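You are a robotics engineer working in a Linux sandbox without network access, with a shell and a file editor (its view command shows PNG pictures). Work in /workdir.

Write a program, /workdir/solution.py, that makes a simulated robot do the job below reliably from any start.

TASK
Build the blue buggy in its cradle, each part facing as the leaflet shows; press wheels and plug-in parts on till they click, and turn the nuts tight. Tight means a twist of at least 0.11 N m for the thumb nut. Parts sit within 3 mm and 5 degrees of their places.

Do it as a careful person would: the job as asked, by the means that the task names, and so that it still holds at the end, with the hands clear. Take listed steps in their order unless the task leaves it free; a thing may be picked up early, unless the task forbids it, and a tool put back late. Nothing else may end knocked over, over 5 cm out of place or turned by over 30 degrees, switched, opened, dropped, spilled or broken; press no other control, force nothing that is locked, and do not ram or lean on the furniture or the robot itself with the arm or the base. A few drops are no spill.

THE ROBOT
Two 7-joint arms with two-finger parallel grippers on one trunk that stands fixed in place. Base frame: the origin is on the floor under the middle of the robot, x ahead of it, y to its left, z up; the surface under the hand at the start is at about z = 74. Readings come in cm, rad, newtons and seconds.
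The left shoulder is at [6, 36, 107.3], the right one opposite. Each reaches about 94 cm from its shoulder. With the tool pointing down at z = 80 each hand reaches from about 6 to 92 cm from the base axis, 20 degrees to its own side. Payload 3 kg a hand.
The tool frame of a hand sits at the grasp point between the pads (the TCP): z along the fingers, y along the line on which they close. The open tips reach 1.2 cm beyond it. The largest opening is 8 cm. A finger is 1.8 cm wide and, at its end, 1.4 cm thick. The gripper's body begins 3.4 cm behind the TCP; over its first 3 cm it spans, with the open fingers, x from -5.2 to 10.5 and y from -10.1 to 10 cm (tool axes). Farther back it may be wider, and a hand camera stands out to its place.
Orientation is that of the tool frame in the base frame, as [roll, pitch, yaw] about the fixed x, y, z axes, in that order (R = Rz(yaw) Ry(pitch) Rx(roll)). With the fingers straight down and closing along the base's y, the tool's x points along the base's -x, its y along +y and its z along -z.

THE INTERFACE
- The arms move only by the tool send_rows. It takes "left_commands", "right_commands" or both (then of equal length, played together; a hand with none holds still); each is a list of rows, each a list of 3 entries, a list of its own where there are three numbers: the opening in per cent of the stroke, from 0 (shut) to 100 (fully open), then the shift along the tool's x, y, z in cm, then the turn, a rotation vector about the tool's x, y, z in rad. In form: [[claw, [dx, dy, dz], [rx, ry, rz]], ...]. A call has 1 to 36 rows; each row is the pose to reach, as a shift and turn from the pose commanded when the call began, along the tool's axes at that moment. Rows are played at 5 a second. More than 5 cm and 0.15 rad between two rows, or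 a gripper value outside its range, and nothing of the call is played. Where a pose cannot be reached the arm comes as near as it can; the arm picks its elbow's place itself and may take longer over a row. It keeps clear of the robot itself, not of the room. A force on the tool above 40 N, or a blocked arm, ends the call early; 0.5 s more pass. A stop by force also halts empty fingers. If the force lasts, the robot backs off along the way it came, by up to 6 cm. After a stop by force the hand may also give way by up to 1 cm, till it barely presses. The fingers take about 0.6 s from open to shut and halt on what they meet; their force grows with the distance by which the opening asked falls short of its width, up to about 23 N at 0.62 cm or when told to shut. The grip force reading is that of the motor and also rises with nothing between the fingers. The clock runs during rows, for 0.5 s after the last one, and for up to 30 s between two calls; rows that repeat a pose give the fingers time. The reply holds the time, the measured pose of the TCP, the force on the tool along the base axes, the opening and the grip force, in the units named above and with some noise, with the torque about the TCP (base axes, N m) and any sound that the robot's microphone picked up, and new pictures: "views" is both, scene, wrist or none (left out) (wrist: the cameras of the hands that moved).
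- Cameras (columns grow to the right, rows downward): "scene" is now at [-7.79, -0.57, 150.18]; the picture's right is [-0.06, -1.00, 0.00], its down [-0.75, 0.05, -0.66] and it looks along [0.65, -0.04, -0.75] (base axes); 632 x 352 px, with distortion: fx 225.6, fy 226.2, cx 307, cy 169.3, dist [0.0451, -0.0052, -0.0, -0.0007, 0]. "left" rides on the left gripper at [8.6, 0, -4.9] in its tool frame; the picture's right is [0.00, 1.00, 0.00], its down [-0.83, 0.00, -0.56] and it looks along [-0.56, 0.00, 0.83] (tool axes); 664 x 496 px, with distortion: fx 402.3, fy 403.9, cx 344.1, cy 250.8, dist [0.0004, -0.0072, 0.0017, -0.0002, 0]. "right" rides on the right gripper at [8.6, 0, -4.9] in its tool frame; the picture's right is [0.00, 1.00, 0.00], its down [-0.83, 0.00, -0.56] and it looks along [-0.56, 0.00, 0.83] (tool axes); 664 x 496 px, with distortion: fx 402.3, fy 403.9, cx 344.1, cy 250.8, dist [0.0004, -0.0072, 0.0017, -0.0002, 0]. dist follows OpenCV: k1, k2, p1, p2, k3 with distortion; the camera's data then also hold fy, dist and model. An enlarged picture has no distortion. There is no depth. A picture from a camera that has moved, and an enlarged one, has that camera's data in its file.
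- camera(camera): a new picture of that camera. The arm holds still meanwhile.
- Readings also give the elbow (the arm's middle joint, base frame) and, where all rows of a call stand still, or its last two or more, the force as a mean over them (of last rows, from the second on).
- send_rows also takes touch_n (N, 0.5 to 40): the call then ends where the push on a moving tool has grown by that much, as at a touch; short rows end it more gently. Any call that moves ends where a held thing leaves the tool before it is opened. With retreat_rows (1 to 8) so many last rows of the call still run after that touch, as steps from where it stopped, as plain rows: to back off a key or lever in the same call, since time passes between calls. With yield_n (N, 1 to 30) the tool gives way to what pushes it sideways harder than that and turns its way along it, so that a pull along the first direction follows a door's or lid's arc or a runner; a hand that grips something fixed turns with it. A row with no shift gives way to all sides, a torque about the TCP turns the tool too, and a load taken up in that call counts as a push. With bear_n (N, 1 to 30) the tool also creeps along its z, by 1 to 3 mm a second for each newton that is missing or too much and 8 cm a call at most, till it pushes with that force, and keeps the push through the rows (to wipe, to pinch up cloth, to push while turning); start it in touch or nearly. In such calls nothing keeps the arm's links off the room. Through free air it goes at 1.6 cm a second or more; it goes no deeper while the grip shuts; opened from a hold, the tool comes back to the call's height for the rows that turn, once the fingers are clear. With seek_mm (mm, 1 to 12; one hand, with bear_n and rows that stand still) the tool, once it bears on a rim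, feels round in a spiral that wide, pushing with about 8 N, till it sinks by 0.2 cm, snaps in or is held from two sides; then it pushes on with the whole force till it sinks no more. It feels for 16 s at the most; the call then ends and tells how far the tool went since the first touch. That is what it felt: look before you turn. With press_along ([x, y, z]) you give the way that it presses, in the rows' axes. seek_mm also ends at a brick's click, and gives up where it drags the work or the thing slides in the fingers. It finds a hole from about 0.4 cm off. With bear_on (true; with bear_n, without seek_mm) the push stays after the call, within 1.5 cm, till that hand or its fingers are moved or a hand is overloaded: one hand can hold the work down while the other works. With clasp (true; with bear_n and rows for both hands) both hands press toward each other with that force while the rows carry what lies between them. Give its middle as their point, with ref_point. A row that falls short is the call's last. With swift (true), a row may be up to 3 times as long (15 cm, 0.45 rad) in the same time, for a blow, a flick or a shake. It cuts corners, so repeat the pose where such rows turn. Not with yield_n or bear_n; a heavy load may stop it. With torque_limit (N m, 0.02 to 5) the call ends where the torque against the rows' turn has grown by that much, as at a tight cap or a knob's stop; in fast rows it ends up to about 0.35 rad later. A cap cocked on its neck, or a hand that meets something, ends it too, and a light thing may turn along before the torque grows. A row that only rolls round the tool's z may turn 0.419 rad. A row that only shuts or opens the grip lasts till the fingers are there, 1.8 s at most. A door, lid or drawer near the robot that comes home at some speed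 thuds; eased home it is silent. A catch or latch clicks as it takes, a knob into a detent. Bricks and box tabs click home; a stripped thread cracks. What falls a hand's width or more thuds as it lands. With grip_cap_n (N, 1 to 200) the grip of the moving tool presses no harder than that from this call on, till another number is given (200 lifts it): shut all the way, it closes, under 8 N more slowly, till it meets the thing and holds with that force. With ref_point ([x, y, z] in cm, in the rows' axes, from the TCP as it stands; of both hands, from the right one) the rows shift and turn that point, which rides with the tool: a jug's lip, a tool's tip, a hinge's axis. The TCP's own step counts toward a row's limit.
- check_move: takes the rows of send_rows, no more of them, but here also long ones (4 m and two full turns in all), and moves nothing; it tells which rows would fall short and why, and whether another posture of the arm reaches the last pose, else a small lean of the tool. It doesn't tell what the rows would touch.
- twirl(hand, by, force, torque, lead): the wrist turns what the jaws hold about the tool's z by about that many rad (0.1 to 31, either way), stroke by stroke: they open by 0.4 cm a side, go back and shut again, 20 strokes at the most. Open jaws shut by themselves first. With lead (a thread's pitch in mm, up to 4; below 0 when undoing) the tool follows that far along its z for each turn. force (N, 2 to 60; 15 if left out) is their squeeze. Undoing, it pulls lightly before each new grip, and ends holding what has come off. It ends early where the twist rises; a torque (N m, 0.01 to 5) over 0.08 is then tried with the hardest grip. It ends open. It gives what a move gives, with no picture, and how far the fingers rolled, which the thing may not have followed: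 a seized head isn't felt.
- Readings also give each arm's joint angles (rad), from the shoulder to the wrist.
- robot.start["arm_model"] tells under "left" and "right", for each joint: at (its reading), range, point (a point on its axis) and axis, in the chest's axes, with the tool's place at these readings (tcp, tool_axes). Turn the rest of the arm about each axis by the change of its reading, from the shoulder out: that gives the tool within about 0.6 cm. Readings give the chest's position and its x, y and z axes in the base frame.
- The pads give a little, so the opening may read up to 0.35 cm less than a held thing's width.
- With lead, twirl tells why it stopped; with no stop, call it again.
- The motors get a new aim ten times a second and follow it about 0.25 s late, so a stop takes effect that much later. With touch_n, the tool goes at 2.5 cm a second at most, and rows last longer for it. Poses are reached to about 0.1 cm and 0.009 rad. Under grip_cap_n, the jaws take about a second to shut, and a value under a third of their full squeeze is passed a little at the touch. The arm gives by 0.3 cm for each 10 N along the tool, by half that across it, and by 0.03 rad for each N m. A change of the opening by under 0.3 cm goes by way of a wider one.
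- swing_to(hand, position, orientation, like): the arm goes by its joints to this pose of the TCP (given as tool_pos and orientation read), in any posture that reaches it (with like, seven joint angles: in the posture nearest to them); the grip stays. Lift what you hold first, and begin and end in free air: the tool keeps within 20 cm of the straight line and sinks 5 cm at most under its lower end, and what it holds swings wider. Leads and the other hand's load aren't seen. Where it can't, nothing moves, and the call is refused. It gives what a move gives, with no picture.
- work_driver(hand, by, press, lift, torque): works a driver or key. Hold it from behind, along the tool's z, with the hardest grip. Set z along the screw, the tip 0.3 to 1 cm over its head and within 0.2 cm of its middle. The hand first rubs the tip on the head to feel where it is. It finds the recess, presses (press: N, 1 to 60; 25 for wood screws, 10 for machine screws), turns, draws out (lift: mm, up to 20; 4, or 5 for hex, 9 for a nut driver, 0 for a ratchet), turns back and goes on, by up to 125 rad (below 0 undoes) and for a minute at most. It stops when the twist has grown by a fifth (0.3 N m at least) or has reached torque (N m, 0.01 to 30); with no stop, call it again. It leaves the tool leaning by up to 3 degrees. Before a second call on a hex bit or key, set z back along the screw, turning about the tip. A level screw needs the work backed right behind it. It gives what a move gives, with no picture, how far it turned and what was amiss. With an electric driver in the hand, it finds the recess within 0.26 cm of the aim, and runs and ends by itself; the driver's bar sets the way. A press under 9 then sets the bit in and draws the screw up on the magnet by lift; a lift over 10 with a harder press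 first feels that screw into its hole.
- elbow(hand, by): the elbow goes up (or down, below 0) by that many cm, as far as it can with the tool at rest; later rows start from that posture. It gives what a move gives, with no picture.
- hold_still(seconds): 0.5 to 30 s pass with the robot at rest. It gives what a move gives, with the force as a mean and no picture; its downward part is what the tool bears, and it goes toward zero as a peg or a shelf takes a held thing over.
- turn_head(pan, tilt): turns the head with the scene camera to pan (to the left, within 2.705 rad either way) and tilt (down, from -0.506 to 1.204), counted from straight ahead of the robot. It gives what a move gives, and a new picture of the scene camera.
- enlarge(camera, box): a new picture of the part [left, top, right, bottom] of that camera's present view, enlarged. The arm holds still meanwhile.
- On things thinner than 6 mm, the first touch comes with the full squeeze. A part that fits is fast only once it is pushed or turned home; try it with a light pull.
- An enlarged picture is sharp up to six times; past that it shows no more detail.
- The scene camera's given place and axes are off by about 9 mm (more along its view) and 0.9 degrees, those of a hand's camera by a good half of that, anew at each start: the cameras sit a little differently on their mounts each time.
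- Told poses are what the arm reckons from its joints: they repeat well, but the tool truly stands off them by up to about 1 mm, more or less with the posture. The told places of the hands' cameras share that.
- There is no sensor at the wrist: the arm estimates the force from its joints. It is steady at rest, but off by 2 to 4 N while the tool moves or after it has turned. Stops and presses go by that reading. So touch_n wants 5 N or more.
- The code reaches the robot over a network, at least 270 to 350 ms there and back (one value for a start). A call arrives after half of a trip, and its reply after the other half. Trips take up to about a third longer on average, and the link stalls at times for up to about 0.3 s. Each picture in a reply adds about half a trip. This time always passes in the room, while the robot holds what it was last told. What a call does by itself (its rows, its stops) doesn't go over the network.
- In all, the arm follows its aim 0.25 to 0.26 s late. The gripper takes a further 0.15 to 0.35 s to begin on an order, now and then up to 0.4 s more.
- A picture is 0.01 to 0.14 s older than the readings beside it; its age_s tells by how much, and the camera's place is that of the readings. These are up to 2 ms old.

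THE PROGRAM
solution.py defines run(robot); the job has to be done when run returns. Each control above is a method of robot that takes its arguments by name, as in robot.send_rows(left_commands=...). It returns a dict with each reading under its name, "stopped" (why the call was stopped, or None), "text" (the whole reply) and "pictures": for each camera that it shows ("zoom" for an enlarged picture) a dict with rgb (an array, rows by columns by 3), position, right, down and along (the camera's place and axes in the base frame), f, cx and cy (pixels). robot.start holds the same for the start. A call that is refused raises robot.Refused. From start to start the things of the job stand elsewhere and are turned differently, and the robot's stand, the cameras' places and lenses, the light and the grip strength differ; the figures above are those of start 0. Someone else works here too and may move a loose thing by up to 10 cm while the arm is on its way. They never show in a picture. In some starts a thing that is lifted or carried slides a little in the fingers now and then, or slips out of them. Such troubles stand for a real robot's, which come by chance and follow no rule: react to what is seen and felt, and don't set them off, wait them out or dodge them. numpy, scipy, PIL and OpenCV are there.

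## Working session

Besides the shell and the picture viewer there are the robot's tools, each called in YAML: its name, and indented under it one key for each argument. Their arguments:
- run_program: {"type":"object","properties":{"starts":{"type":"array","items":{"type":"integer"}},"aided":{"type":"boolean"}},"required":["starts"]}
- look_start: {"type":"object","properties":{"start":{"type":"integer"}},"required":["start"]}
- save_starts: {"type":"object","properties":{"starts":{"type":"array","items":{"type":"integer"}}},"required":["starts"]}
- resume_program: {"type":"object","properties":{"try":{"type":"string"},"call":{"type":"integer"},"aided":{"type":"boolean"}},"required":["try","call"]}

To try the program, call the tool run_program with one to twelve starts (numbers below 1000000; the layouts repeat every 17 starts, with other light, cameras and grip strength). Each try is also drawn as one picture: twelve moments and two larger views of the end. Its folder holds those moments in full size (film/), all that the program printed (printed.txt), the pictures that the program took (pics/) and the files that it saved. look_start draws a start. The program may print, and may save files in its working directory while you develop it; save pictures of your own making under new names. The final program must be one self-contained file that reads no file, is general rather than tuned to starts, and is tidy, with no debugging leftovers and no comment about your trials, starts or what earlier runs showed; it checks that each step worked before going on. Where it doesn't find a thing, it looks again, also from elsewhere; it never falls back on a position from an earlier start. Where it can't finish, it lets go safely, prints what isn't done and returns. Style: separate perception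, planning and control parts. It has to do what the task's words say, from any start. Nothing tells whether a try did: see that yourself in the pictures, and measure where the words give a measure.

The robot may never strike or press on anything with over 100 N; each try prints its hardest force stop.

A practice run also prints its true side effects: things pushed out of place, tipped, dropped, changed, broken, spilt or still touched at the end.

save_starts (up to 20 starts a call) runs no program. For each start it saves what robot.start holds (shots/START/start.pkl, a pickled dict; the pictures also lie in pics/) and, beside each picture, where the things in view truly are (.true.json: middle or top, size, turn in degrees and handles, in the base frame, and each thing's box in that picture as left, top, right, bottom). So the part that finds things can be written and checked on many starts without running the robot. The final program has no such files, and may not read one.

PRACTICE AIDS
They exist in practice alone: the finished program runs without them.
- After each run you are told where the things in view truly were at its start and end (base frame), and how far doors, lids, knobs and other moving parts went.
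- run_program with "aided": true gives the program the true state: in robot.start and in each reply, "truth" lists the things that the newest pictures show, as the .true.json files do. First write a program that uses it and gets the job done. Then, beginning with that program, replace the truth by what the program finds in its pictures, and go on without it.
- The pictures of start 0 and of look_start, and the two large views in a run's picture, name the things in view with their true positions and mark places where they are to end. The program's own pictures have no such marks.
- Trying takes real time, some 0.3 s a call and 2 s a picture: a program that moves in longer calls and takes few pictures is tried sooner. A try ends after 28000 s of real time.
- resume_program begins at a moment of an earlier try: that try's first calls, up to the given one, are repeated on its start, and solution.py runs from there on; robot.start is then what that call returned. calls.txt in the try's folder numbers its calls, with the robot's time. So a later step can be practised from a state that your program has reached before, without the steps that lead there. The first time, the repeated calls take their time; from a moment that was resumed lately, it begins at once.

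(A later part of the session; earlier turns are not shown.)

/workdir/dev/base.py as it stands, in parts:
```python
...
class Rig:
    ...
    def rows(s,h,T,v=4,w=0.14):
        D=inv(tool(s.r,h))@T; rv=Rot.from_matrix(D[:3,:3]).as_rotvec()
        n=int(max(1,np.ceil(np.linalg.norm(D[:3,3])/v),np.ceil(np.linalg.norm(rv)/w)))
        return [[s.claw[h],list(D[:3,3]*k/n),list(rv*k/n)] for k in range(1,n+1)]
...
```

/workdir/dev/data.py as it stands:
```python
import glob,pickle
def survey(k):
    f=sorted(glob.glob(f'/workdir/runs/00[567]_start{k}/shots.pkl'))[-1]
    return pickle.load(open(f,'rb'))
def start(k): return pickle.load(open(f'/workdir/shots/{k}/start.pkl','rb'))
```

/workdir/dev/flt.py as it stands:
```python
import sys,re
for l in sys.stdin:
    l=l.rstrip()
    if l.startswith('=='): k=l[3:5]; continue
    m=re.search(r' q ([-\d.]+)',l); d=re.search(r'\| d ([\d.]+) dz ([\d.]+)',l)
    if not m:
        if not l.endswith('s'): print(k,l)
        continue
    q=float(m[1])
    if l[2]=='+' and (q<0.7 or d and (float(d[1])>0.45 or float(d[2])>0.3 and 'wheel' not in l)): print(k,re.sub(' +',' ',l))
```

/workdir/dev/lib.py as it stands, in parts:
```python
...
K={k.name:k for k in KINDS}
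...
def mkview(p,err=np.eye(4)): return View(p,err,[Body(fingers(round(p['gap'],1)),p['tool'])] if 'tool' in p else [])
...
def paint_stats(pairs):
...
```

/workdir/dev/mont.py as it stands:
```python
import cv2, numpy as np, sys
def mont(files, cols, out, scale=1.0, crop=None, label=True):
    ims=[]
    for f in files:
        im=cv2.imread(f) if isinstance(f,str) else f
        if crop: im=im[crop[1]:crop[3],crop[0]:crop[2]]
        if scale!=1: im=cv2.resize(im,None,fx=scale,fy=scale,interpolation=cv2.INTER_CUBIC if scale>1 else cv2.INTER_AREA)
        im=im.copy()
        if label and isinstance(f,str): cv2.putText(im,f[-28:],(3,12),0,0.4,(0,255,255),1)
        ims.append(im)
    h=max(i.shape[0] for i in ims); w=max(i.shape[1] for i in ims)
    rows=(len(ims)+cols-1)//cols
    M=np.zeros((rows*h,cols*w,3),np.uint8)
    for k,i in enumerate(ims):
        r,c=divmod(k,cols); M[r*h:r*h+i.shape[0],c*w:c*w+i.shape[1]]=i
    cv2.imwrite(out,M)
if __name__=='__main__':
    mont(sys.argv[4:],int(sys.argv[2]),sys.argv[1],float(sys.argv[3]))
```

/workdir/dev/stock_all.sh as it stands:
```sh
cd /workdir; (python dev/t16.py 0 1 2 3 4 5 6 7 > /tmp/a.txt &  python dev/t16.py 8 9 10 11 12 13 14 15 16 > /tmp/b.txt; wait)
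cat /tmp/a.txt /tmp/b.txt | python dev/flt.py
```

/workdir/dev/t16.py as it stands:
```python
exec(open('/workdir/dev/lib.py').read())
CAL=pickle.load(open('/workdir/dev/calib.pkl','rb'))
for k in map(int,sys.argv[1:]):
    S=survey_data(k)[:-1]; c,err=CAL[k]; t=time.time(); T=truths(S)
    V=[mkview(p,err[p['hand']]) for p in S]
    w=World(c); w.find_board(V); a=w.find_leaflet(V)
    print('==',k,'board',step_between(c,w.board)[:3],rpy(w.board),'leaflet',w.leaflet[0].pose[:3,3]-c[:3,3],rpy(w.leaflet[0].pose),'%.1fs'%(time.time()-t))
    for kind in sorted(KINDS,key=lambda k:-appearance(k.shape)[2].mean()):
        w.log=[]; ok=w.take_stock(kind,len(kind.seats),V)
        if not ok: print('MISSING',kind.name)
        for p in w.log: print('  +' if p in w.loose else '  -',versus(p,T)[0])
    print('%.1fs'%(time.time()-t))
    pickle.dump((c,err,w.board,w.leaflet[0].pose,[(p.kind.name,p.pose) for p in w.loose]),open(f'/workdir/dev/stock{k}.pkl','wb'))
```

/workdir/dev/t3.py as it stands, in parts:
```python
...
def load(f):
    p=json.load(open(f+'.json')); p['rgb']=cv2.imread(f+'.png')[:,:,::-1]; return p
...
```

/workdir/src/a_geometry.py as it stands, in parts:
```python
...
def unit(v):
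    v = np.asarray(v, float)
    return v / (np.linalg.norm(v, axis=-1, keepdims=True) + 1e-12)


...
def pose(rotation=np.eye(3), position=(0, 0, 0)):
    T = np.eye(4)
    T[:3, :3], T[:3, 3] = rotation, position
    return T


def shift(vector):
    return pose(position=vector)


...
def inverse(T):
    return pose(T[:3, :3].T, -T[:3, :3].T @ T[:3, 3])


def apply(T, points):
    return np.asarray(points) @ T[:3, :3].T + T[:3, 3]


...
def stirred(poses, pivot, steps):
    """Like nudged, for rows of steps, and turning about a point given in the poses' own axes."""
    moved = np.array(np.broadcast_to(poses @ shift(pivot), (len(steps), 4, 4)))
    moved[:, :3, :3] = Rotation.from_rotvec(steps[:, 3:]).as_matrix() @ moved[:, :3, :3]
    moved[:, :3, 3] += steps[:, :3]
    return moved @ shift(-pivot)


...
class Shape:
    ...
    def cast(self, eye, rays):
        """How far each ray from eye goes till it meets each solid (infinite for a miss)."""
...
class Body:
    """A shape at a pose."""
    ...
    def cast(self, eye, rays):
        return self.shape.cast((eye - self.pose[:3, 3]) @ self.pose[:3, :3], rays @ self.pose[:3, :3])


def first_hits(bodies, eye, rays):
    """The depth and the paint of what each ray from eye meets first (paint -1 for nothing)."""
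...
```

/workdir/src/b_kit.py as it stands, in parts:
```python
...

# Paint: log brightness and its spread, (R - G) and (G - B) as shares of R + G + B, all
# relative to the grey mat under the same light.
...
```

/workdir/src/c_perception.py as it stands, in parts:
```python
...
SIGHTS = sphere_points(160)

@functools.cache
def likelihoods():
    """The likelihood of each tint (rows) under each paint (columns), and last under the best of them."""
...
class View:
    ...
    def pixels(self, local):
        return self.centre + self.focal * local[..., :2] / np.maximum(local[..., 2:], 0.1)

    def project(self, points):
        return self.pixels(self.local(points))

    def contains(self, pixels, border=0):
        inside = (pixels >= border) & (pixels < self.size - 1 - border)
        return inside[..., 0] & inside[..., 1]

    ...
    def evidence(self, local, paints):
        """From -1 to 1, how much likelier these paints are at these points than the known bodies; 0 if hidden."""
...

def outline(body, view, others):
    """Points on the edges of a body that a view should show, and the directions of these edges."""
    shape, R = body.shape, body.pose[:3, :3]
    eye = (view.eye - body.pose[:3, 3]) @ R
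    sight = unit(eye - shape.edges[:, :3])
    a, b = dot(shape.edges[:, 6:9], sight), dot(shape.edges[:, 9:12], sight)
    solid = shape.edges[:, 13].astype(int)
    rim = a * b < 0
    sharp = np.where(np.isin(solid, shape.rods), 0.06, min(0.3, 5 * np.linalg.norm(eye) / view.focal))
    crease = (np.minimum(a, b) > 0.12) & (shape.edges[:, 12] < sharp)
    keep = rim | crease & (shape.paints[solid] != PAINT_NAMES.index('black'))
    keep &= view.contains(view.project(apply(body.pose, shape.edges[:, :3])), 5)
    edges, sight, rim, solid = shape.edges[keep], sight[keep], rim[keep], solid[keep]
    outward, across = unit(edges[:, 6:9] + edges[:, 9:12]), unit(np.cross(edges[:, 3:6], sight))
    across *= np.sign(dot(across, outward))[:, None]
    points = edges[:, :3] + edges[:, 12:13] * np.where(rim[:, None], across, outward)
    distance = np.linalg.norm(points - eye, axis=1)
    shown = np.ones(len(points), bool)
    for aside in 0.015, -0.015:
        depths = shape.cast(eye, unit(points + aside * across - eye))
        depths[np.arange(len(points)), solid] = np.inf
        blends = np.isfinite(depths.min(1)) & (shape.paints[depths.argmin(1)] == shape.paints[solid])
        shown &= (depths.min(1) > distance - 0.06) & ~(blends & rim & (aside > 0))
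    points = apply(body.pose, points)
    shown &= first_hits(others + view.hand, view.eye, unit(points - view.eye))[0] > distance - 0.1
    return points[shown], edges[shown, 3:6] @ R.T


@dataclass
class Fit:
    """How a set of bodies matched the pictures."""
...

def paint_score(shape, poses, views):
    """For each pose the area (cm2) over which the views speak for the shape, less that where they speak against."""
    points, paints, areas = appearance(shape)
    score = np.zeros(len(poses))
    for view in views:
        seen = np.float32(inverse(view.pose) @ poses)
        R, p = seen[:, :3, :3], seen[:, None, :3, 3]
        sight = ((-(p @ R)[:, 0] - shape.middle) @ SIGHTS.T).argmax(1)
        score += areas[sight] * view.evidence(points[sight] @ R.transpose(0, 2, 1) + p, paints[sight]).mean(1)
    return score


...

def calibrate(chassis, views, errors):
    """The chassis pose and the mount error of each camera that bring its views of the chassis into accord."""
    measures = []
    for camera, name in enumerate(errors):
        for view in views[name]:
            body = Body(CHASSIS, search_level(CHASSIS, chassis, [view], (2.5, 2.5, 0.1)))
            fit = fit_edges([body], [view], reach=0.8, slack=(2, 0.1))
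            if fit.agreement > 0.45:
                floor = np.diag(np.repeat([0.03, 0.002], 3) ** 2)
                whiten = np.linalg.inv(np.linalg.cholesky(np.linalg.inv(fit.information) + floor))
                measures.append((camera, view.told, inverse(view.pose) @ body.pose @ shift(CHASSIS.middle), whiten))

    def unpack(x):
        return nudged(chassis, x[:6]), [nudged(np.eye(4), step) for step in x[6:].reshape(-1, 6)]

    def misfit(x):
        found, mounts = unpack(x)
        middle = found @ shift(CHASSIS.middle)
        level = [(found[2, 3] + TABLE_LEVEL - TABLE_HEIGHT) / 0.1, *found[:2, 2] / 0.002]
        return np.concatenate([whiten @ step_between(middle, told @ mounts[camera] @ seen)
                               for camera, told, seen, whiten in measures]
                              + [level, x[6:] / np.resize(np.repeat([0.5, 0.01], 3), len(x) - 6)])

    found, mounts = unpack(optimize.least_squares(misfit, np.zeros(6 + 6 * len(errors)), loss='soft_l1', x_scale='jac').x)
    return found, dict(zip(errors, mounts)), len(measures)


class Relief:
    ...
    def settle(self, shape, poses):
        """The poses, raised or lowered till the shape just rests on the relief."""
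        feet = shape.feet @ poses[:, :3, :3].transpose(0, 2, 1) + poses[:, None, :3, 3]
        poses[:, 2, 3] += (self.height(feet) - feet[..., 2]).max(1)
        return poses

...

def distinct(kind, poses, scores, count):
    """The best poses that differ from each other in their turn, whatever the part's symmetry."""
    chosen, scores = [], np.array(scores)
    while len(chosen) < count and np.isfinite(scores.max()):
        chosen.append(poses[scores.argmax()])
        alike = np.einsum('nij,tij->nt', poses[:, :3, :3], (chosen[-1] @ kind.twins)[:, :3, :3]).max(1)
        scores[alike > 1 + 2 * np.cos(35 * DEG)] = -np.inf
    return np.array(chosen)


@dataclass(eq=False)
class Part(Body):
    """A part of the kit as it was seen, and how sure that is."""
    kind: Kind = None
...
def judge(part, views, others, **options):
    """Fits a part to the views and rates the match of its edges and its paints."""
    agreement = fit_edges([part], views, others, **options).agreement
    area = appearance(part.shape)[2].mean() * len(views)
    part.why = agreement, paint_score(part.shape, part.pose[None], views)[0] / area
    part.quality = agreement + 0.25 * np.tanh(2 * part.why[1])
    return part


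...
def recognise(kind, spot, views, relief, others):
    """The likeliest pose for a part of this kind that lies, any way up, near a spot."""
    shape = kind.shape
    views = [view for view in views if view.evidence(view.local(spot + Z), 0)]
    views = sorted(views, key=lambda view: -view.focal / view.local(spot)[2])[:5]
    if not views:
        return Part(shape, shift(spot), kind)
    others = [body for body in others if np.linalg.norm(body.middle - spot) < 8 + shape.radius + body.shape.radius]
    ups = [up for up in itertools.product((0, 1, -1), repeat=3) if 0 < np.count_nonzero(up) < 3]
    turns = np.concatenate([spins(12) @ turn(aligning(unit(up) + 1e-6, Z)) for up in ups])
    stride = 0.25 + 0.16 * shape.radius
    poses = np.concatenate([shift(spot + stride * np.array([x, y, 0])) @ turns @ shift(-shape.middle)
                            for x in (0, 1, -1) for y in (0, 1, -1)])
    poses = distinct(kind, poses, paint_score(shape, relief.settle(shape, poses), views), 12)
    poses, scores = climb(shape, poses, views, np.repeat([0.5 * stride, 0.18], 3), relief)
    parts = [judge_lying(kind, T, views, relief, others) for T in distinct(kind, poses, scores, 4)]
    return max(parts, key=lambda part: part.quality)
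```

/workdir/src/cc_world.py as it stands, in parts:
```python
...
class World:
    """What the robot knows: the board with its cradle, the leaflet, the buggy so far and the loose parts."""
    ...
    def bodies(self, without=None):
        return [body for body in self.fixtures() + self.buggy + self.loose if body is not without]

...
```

View /workdir/dev/v.png

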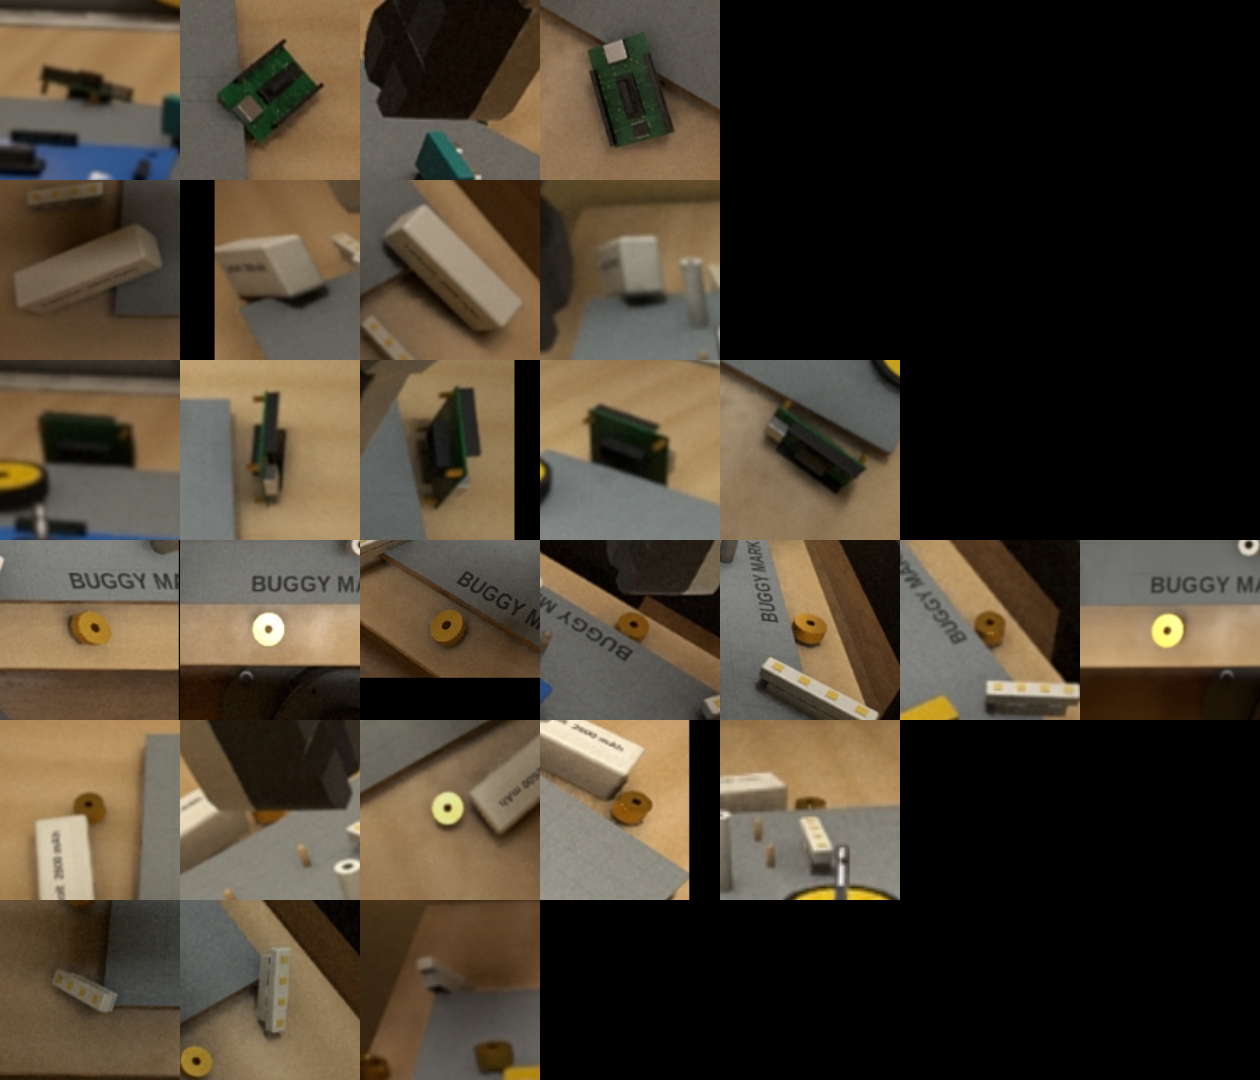

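```bash
cd /workdir && python - <<'E'
s=open('src/c_perception.py').read()
old=s[s.index("def outline("):s.index("@dataclass\nclass Fit")]
new='''def outline(body, view, others):
    """Points on the edges of a body that a view should show, and the directions of these edges."""
    eye = apply(inverse(body.pose), view.eye)
    points, tangents = shown_edges(body.shape, eye, min(0.3, 5 * np.linalg.norm(eye) / view.focal))
    points, tangents = apply(body.pose, points), tangents @ body.pose[:3, :3].T
    depth = first_hits(others + view.hand, view.eye, unit(points - view.eye))[0]
    shown = view.contains(view.project(points), 5) & (depth > np.linalg.norm(points - view.eye, axis=1) - 0.1)
    return points[shown], tangents[shown]


'''
s=s.replace(old,new)
s=s.replace('''@functools.cache
def appearance(''','''def shown_edges(shape, eye, sharp):
    """Points and directions of the edges that show from eye; a crease shows if rounded by less than sharp."""
    sight = unit(eye - shape.edges[:, :3])
    a, b = dot(shape.edges[:, 6:9], sight), dot(shape.edges[:, 9:12], sight)
    solid = shape.edges[:, 13].astype(int)
    rim = a * b < 0
    crease = (np.minimum(a, b) > 0.12) & (shape.edges[:, 12] < np.where(np.isin(solid, shape.rods), 0.06, sharp))
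    keep = rim | crease & (shape.paints[solid] != PAINT_NAMES.index('black'))
    edges, sight, rim, solid = shape.edges[keep], sight[keep], rim[keep], solid[keep]
    outward, across = unit(edges[:, 6:9] + edges[:, 9:12]), unit(np.cross(edges[:, 3:6], sight))
    across *= np.sign(dot(across, outward))[:, None]
    points = edges[:, :3] + edges[:, 12:13] * np.where(rim[:, None], across, outward)
    shown = np.ones(len(points), bool)
    for aside in 0.015, -0.015:
        depths = shape.cast(eye, unit(points + aside * across - eye))
        depths[np.arange(len(points)), solid] = np.inf
        blends = np.isfinite(depths.min(1)) & (shape.paints[depths.argmin(1)] == shape.paints[solid])
        shown &= (depths.min(1) > np.linalg.norm(points - eye, axis=1) - 0.06) & ~(blends & rim & (aside > 0))
    return points[shown], edges[shown, 3:6]


@functools.cache
def contours(shape, count=48):
    """For each line of sight: points spread over the edges that show of a shape, and their directions."""
    edges = [np.hstack(shown_edges(shape, shape.middle + 40 * sight, 0.3)) for sight in SIGHTS]
    return np.float32([rows[np.int32(np.arange(count) * len(rows) / count)] for rows in edges])


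@functools.cache
def appearance(''')
old=s[s.index("def paint_score("):s.index("def calibrate")]
new='''def seen_from(view, shape, poses):
    """For each pose: the line of sight, and the turn (transposed) and shift into the camera's axes."""
    seen = np.float32(inverse(view.pose) @ poses)
    R, p = seen[:, :3, :3], seen[:, None, :3, 3]
    return ((-(p @ R)[:, 0] - shape.middle) @ SIGHTS.T).argmax(1), R.transpose(0, 2, 1), p


def paint_score(shape, views, poses):
    """For each pose, the share of the shape for which the views speak, less that against which they speak."""
    points, paints, areas = appearance(shape)
    score = np.zeros(len(poses))
    for view in views:
        sight, R, p = seen_from(view, shape, poses)
        score += areas[sight] * view.evidence(points[sight] @ R + p, paints[sight]).mean(1)
    return score / (areas.mean() * len(views))


class Sketch:
    """The directions of the edges that a view shows round a spot, as doubled angles."""

    SCALE = 10

    def __init__(self, view, spot, radius):
        self.view, self.half = view, int(radius * self.SCALE)
        self.zoom = self.SCALE * view.local(spot)[2] / view.focal
        self.offset = np.float32(self.half - self.zoom * view.project(spot))
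        patch = cv2.warpAffine(cv2.GaussianBlur(np.float32(view.rgb), (0, 0), 0.7 / self.zoom),
                               np.c_[self.zoom * np.eye(2), self.offset], (2 * self.half + 1,) * 2,
                               borderMode=cv2.BORDER_REPLICATE)
        down, right = np.gradient(np.log(patch + 25), axis=(0, 1))
        doubled = ((right + 1j * down) ** 2).sum(2)
        self.field = ndimage.gaussian_filter(doubled / (np.abs(doubled) + 0.0025), 1.0)

    def score(self, shape, poses):
        """For each pose, how well the shape's edges follow those of the picture, up to 1."""
        sight, R, p = seen_from(self.view, shape, poses)
        edges = contours(shape)[sight]
        local, tangents = edges[..., :3] @ R + p, edges[..., 3:] @ R
        way = (tangents[..., :2] * local[..., 2:] - local[..., :2] * tangents[..., 2:]).view(np.complex64)[..., 0] ** 2
        cell = np.clip(np.int32(self.view.pixels(local) * self.zoom + self.offset + 0.5), 0, 2 * self.half)
        return -np.mean((self.field[cell[..., 1], cell[..., 0]] * way.conj()).real / (np.abs(way) + 1e-9), 1)


def climb(shape, poses, rate, spread, relief=None, rounds=7, tries=40):
    """Improves each pose's rating by ever smaller random steps; on a relief the shape also sinks."""
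    random = np.random.default_rng(0)
    for scale in 0.7 ** np.arange(rounds):
        steps = random.normal(size=(len(poses), tries, 6)) * spread * scale
        steps[:, 0], steps[:, ::2, 3:5] = 0, 0
        near = stirred(np.repeat(poses, tries, 0), shape.middle, steps.reshape(-1, 6))
        near = relief.settle(shape, near) if relief else near
        scores = rate(near)
        heights = (near @ shift(shape.middle))[:, 2, 3]
        best = np.arange(len(poses)) * tries + (scores - 0.6 * heights).reshape(-1, tries).argmax(1)
        poses = near[best]
    return poses, scores[best]


def search_level(shape, guess, views, extent):
    """The best pose for a shape within extent (x, y and turn about z) of a guess."""
    x, y, yaw = (grid.ravel() for grid in np.meshgrid(*(np.linspace(-e, e, n) for e, n in zip(extent, (21, 21, 7)))))
    poses = stirred(guess, shape.middle, np.c_[x, y, np.zeros((len(x), 3)), yaw])
    rate = functools.partial(paint_score, shape, views)
    spread = np.array([extent[0], extent[1], 0, 0, 0, 3 * extent[2]]) / 15
    poses, scores = climb(shape, poses[np.argsort(-rate(poses))[:4]], rate, spread)
    return poses[scores.argmax()]


'''
s=s.replace(old,new)
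s=s.replace("""    area = appearance(part.shape)[2].mean() * len(views)
    part.why = agreement, paint_score(part.shape, part.pose[None], views)[0] / area""","""    part.why = agreement, paint_score(part.shape, views, part.pose[None])[0]""")
s=s.replace("""    poses = distinct(kind, poses, paint_score(shape, relief.settle(shape, poses), views), 12)
    poses, scores = climb(shape, poses, views, np.repeat([0.5 * stride, 0.18], 3), relief)
""","""    sketches = [Sketch(view, spot, 2 * shape.radius + 3) for view in views]

    def rate(poses):
        return paint_score(shape, views, poses) + 2 * np.mean([sketch.score(shape, poses) for sketch in sketches], 0)

    poses = distinct(kind, poses, rate(relief.settle(shape, poses)), 12)
    poses, scores = climb(shape, poses, rate, np.repeat([0.5 * stride, 0.18], 3), relief)
""")
old=s[s.index("def distinct("):s.index("@dataclass(eq=False)\nclass Part")]
new='''def distinct(kind, poses, scores, count):
    """The best poses that differ from each other in place or turn, whatever the part's symmetry."""
    chosen, scores, middles = [], np.array(scores), (poses @ shift(kind.shape.middle))[:, :3, 3]
    while len(chosen) < count and np.isfinite(scores.max()):
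        best = scores.argmax()
        chosen.append(poses[best])
        alike = np.einsum('nij,tij->nt', poses[:, :3, :3], (poses[best] @ kind.twins)[:, :3, :3]).max(1)
        near = np.linalg.norm(middles - middles[best], axis=1) < 0.45 * kind.shape.radius
        scores[near & (alike > 1 + 2 * np.cos(35 * DEG))] = -np.inf
    return np.array(chosen)


'''
s=s.replace(old,new)
open('src/c_perception.py','w').write(s)
E
cat > dev/t21.py <<'E'
exec(open('/workdir/dev/lib.py').read())
def pairs():
  for k in range(0,17):
    S=survey_data(k)[:-1]; c,err,b,l,P=pickle.load(open(f'/workdir/dev/stock{k}.pkl','rb'))
    w=World(c); w.leaflet=[Body(LEAFLET,l)]; w.loose=[Body(K[n].shape,T) for n,T in P]
    for p in S: yield mkview(p,err[p['hand']]),w.bodies()
paint_stats(pairs())
E
python dev/t21.py
```

```text
mat     30600 L [-0.47 -0.13 -0.02  0.04  0.15] ab 0.002 0.003 rad [-1.4 -0.8 -0.   1.5  3.1] tan [-1.7 -0.8  0.   0.8  1.6]
wood    30600 L [-0.93 -0.02  0.16  0.26  0.38] ab 0.101 0.104 rad [-3.9 -1.8 -0.1  2.4  7.9] tan [-2.  -1.1  0.   1.   2.5]
paper   30600 L [-0.6  -0.2   0.44  0.59  0.67] ab 0.031 0.030 rad [-20.9  -2.7   0.    1.9   8.8] tan [-3.8 -1.1  0.   1.4  6. ]
white   26656 L [-0.73 -0.43 -0.01  0.6   0.73] ab 0.037 0.041 rad [-3.4 -2.4 -0.1  3.4  9.1] tan [-2.  -1.   0.   0.9  1.6]
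black   30599 L [-2.51 -2.02 -1.46 -0.98 -0.48] ab 0.009 -0.027 rad [-6.2 -2.5  0.6  6.  10.1] tan [-15.5  -7.5  -0.2  18.6  29.9]
steel   27438 L [-0.92 -0.54 -0.19  0.36  0.7 ] ab 0.026 0.018 rad [-14.5  -3.   -0.1   3.3  11.8] tan [-2.5 -1.1  0.1  1.7  9.1]
yellow  30570 L [-1.08 -0.66  0.08  0.22  0.34] ab 0.123 0.305 rad [-11.5  -5.9   0.    5.    9.3] tan [-3.6 -1.9  0.2  2.6  4.9]
brass   17621 L [-0.88 -0.7  -0.37  0.34  0.75] ab 0.148 0.257 rad [-12.4  -3.9   0.1   3.9   8. ] tan [-6.  -2.7  0.1  2.9  5.9]
blue    30600 L [-0.81 -0.31 -0.08  0.08  0.31] ab -0.143 -0.214 rad [-17.3  -7.3   0.2   2.7   3.9] tan [-3.5 -2.  -0.3  1.   2.1]
red     5570 L [-0.99 -0.73 -0.48 -0.03  0.18] ab 0.351 0.031 rad [-25.2 -19.2   0.1  14.   20.1] tan [-4.1 -2.   0.1  1.7  3.1]
green   9042 L [-1.74 -0.99 -0.76 -0.46 -0.02] ab -0.194 0.192 rad [-21.6 -14.6  -0.4  10.1  15.8] tan [-7.6 -4.9 -0.4  4.  16.1]
teal    7386 L [-1.39 -1.09 -0.46 -0.16  0.05] ab -0.233 0.026 rad [-13.9  -8.9  -0.    4.8   8. ] tan [-3.9 -2.4 -0.1  4.9 11.5]
```

```bash
cd /workdir && python - <<'E'
s=open('src/b_kit.py').read()
i=s.index('# Paint: log'); j=s.index('PAINT_NAMES')
s=s[:i]+'''# A paint, relative to the grey mat under the same light: log brightness, its spread,
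# (R - G) and (G - B) as shares of R + G + B, and the spread of its saturation.
PAINTS = {
    'mat': (-0.03, 0.16, 0.002, 0.003, 0.008), 'wood': (0.13, 0.22, 0.103, 0.106, 0.008),
    'paper': (0.42, 0.3, 0.031, 0.03, 0.02), 'white': (0.1, 0.45, 0.042, 0.045, 0.02),
    'black': (-1.45, 0.5, 0.008, -0.01, 0.01), 'steel': (-0.1, 0.45, 0.026, 0.02, 0.02),
    'yellow': (-0.12, 0.4, 0.123, 0.3, 0.03), 'brass': (-0.25, 0.45, 0.148, 0.257, 0.02),
    'red': (-0.42, 0.32, 0.35, 0.03, 0.11), 'green': (-0.72, 0.35, -0.18, 0.18, 0.08),
    'teal': (-0.55, 0.4, -0.22, 0.03, 0.04), 'blue': (-0.1, 0.25, -0.14, -0.208, 0.03)}
'''+s[j:]
open('src/b_kit.py','w').write(s)
E
sed -i "s/float(d\[2\])>0.3 and 'wheel' not in l/abs(float(re.search('tilt +(\\\\d+)',l)[1])%180-float(l.split()[-1])%180)>5 and 'motor' not in l/" dev/flt.py; sed -i 's/q<0.7 or/q<0.64 or/' dev/flt.py; time sh dev/stock_all.sh | head -70
```

```text
0   + strip [60.5 40.2 74.7] tilt 0 yaw 104 q 0.63 (0.60 0.06)
3   + battery [56. 16.5 77.4] tilt 179 yaw 129 q 0.89 (0.74 0.34) | d 0.02 dz 0.09 tilt 0
7  MISSING battery
7   + computer [ 60. -29.9 76.1] tilt 90 yaw -7 q 0.59 (0.45 0.32) | d 0.51 dz 0.22 tilt 77
8   + spacer [31.4 28.7 74.6] tilt 90 yaw -72 q 0.95 (0.82 0.28) | d 1.61 dz 2.66 tilt 0
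10 MISSING strip
11  + battery [57.3 31.6 77.4] tilt 179 yaw -52 q 0.91 (0.77 0.33) | d 0.16 dz 0.11 tilt 0
13  + battery [36.4 27.8 76.7] tilt 166 yaw -88 q 0.69 (0.70 0.08) | d 0.10 dz 0.18 tilt 15/workdir/dev/flt.py:10: SyntaxWarning: invalid escape sequence '\d'
  if l[2]=='+' and (q<0.64 or d and (float(d[1])>0.45 or abs(float(re.search('tilt +(\d+)',l)[1])%180-float(l.split()[-1])%180)>5 and 'motor' not in l)): print(k,re.sub(' +',' ',l))

real	3m52.843s
user	7m28.349s
sys	0m0.412s
```

```bash
cd /workdir && df -h . | tail -1; ls runs/016_start0 runs/016_start0/pics | head -30; head -c 600 runs/016_start0/calls.txt; python - <<'E'
import pickle
s=pickle.load(open('/workdir/shots/0/start.pkl','rb')); print(s['arm_model']['left']['range'])
E
```

```text
/dev/vda        252G  2.2G   79G   3% /
runs/016_start0:
calls.txt
film
film.png
log.txt
pics
printed.txt
shots.pkl
solution.py

runs/016_start0/pics:
000_left.json
000_left.png
000_right.json
000_right.png
000_scene.json
000_scene.png
019_right.json
019_right.png
021_right.json
021_right.png
023_right.json
023_right.png
026_right.json
026_right.png
028_right.json
028_right.png
030_left.json
030_left.png
034_right.json
1 1.9 s swing_to
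2 3.9 s swing_to
3 5.9 s send_rows
4 7.1 s send_rows
5 8.5 s send_rows
6 10.2 s send_rows
7 14.9 s swing_to
8 16.6 s swing_to
9 18.3 s swing_to
10 20.0 s swing_to
11 23.4 s swing_to
12 24.5 s send_rows
13 27.8 s swing_to
14 29.4 s send_rows
15 29.8 s camera
16 31.2 s send_rows
17 31.5 s camera
18 32.7 s send_rows
19 33.0 s camera
20 34.2 s send_rows
21 34.5 s camera
22 35.7 s send_rows
23 36.0 s camera
24 37.9 s send_rows
25 38.2 s camera
26 39.8 s send_rows
27 41.0 s send_rows
28 41.3 s camera
29 41.8 s camera
[[-2.86234, 2.86234], [-1.72788, 1.72788], [-2.86234, 2.86234], [0.10472, 3.03687], [-2.86234, 2.86234], [-0.57596, 3.12414], [-3.64774, 2.07694]]
```

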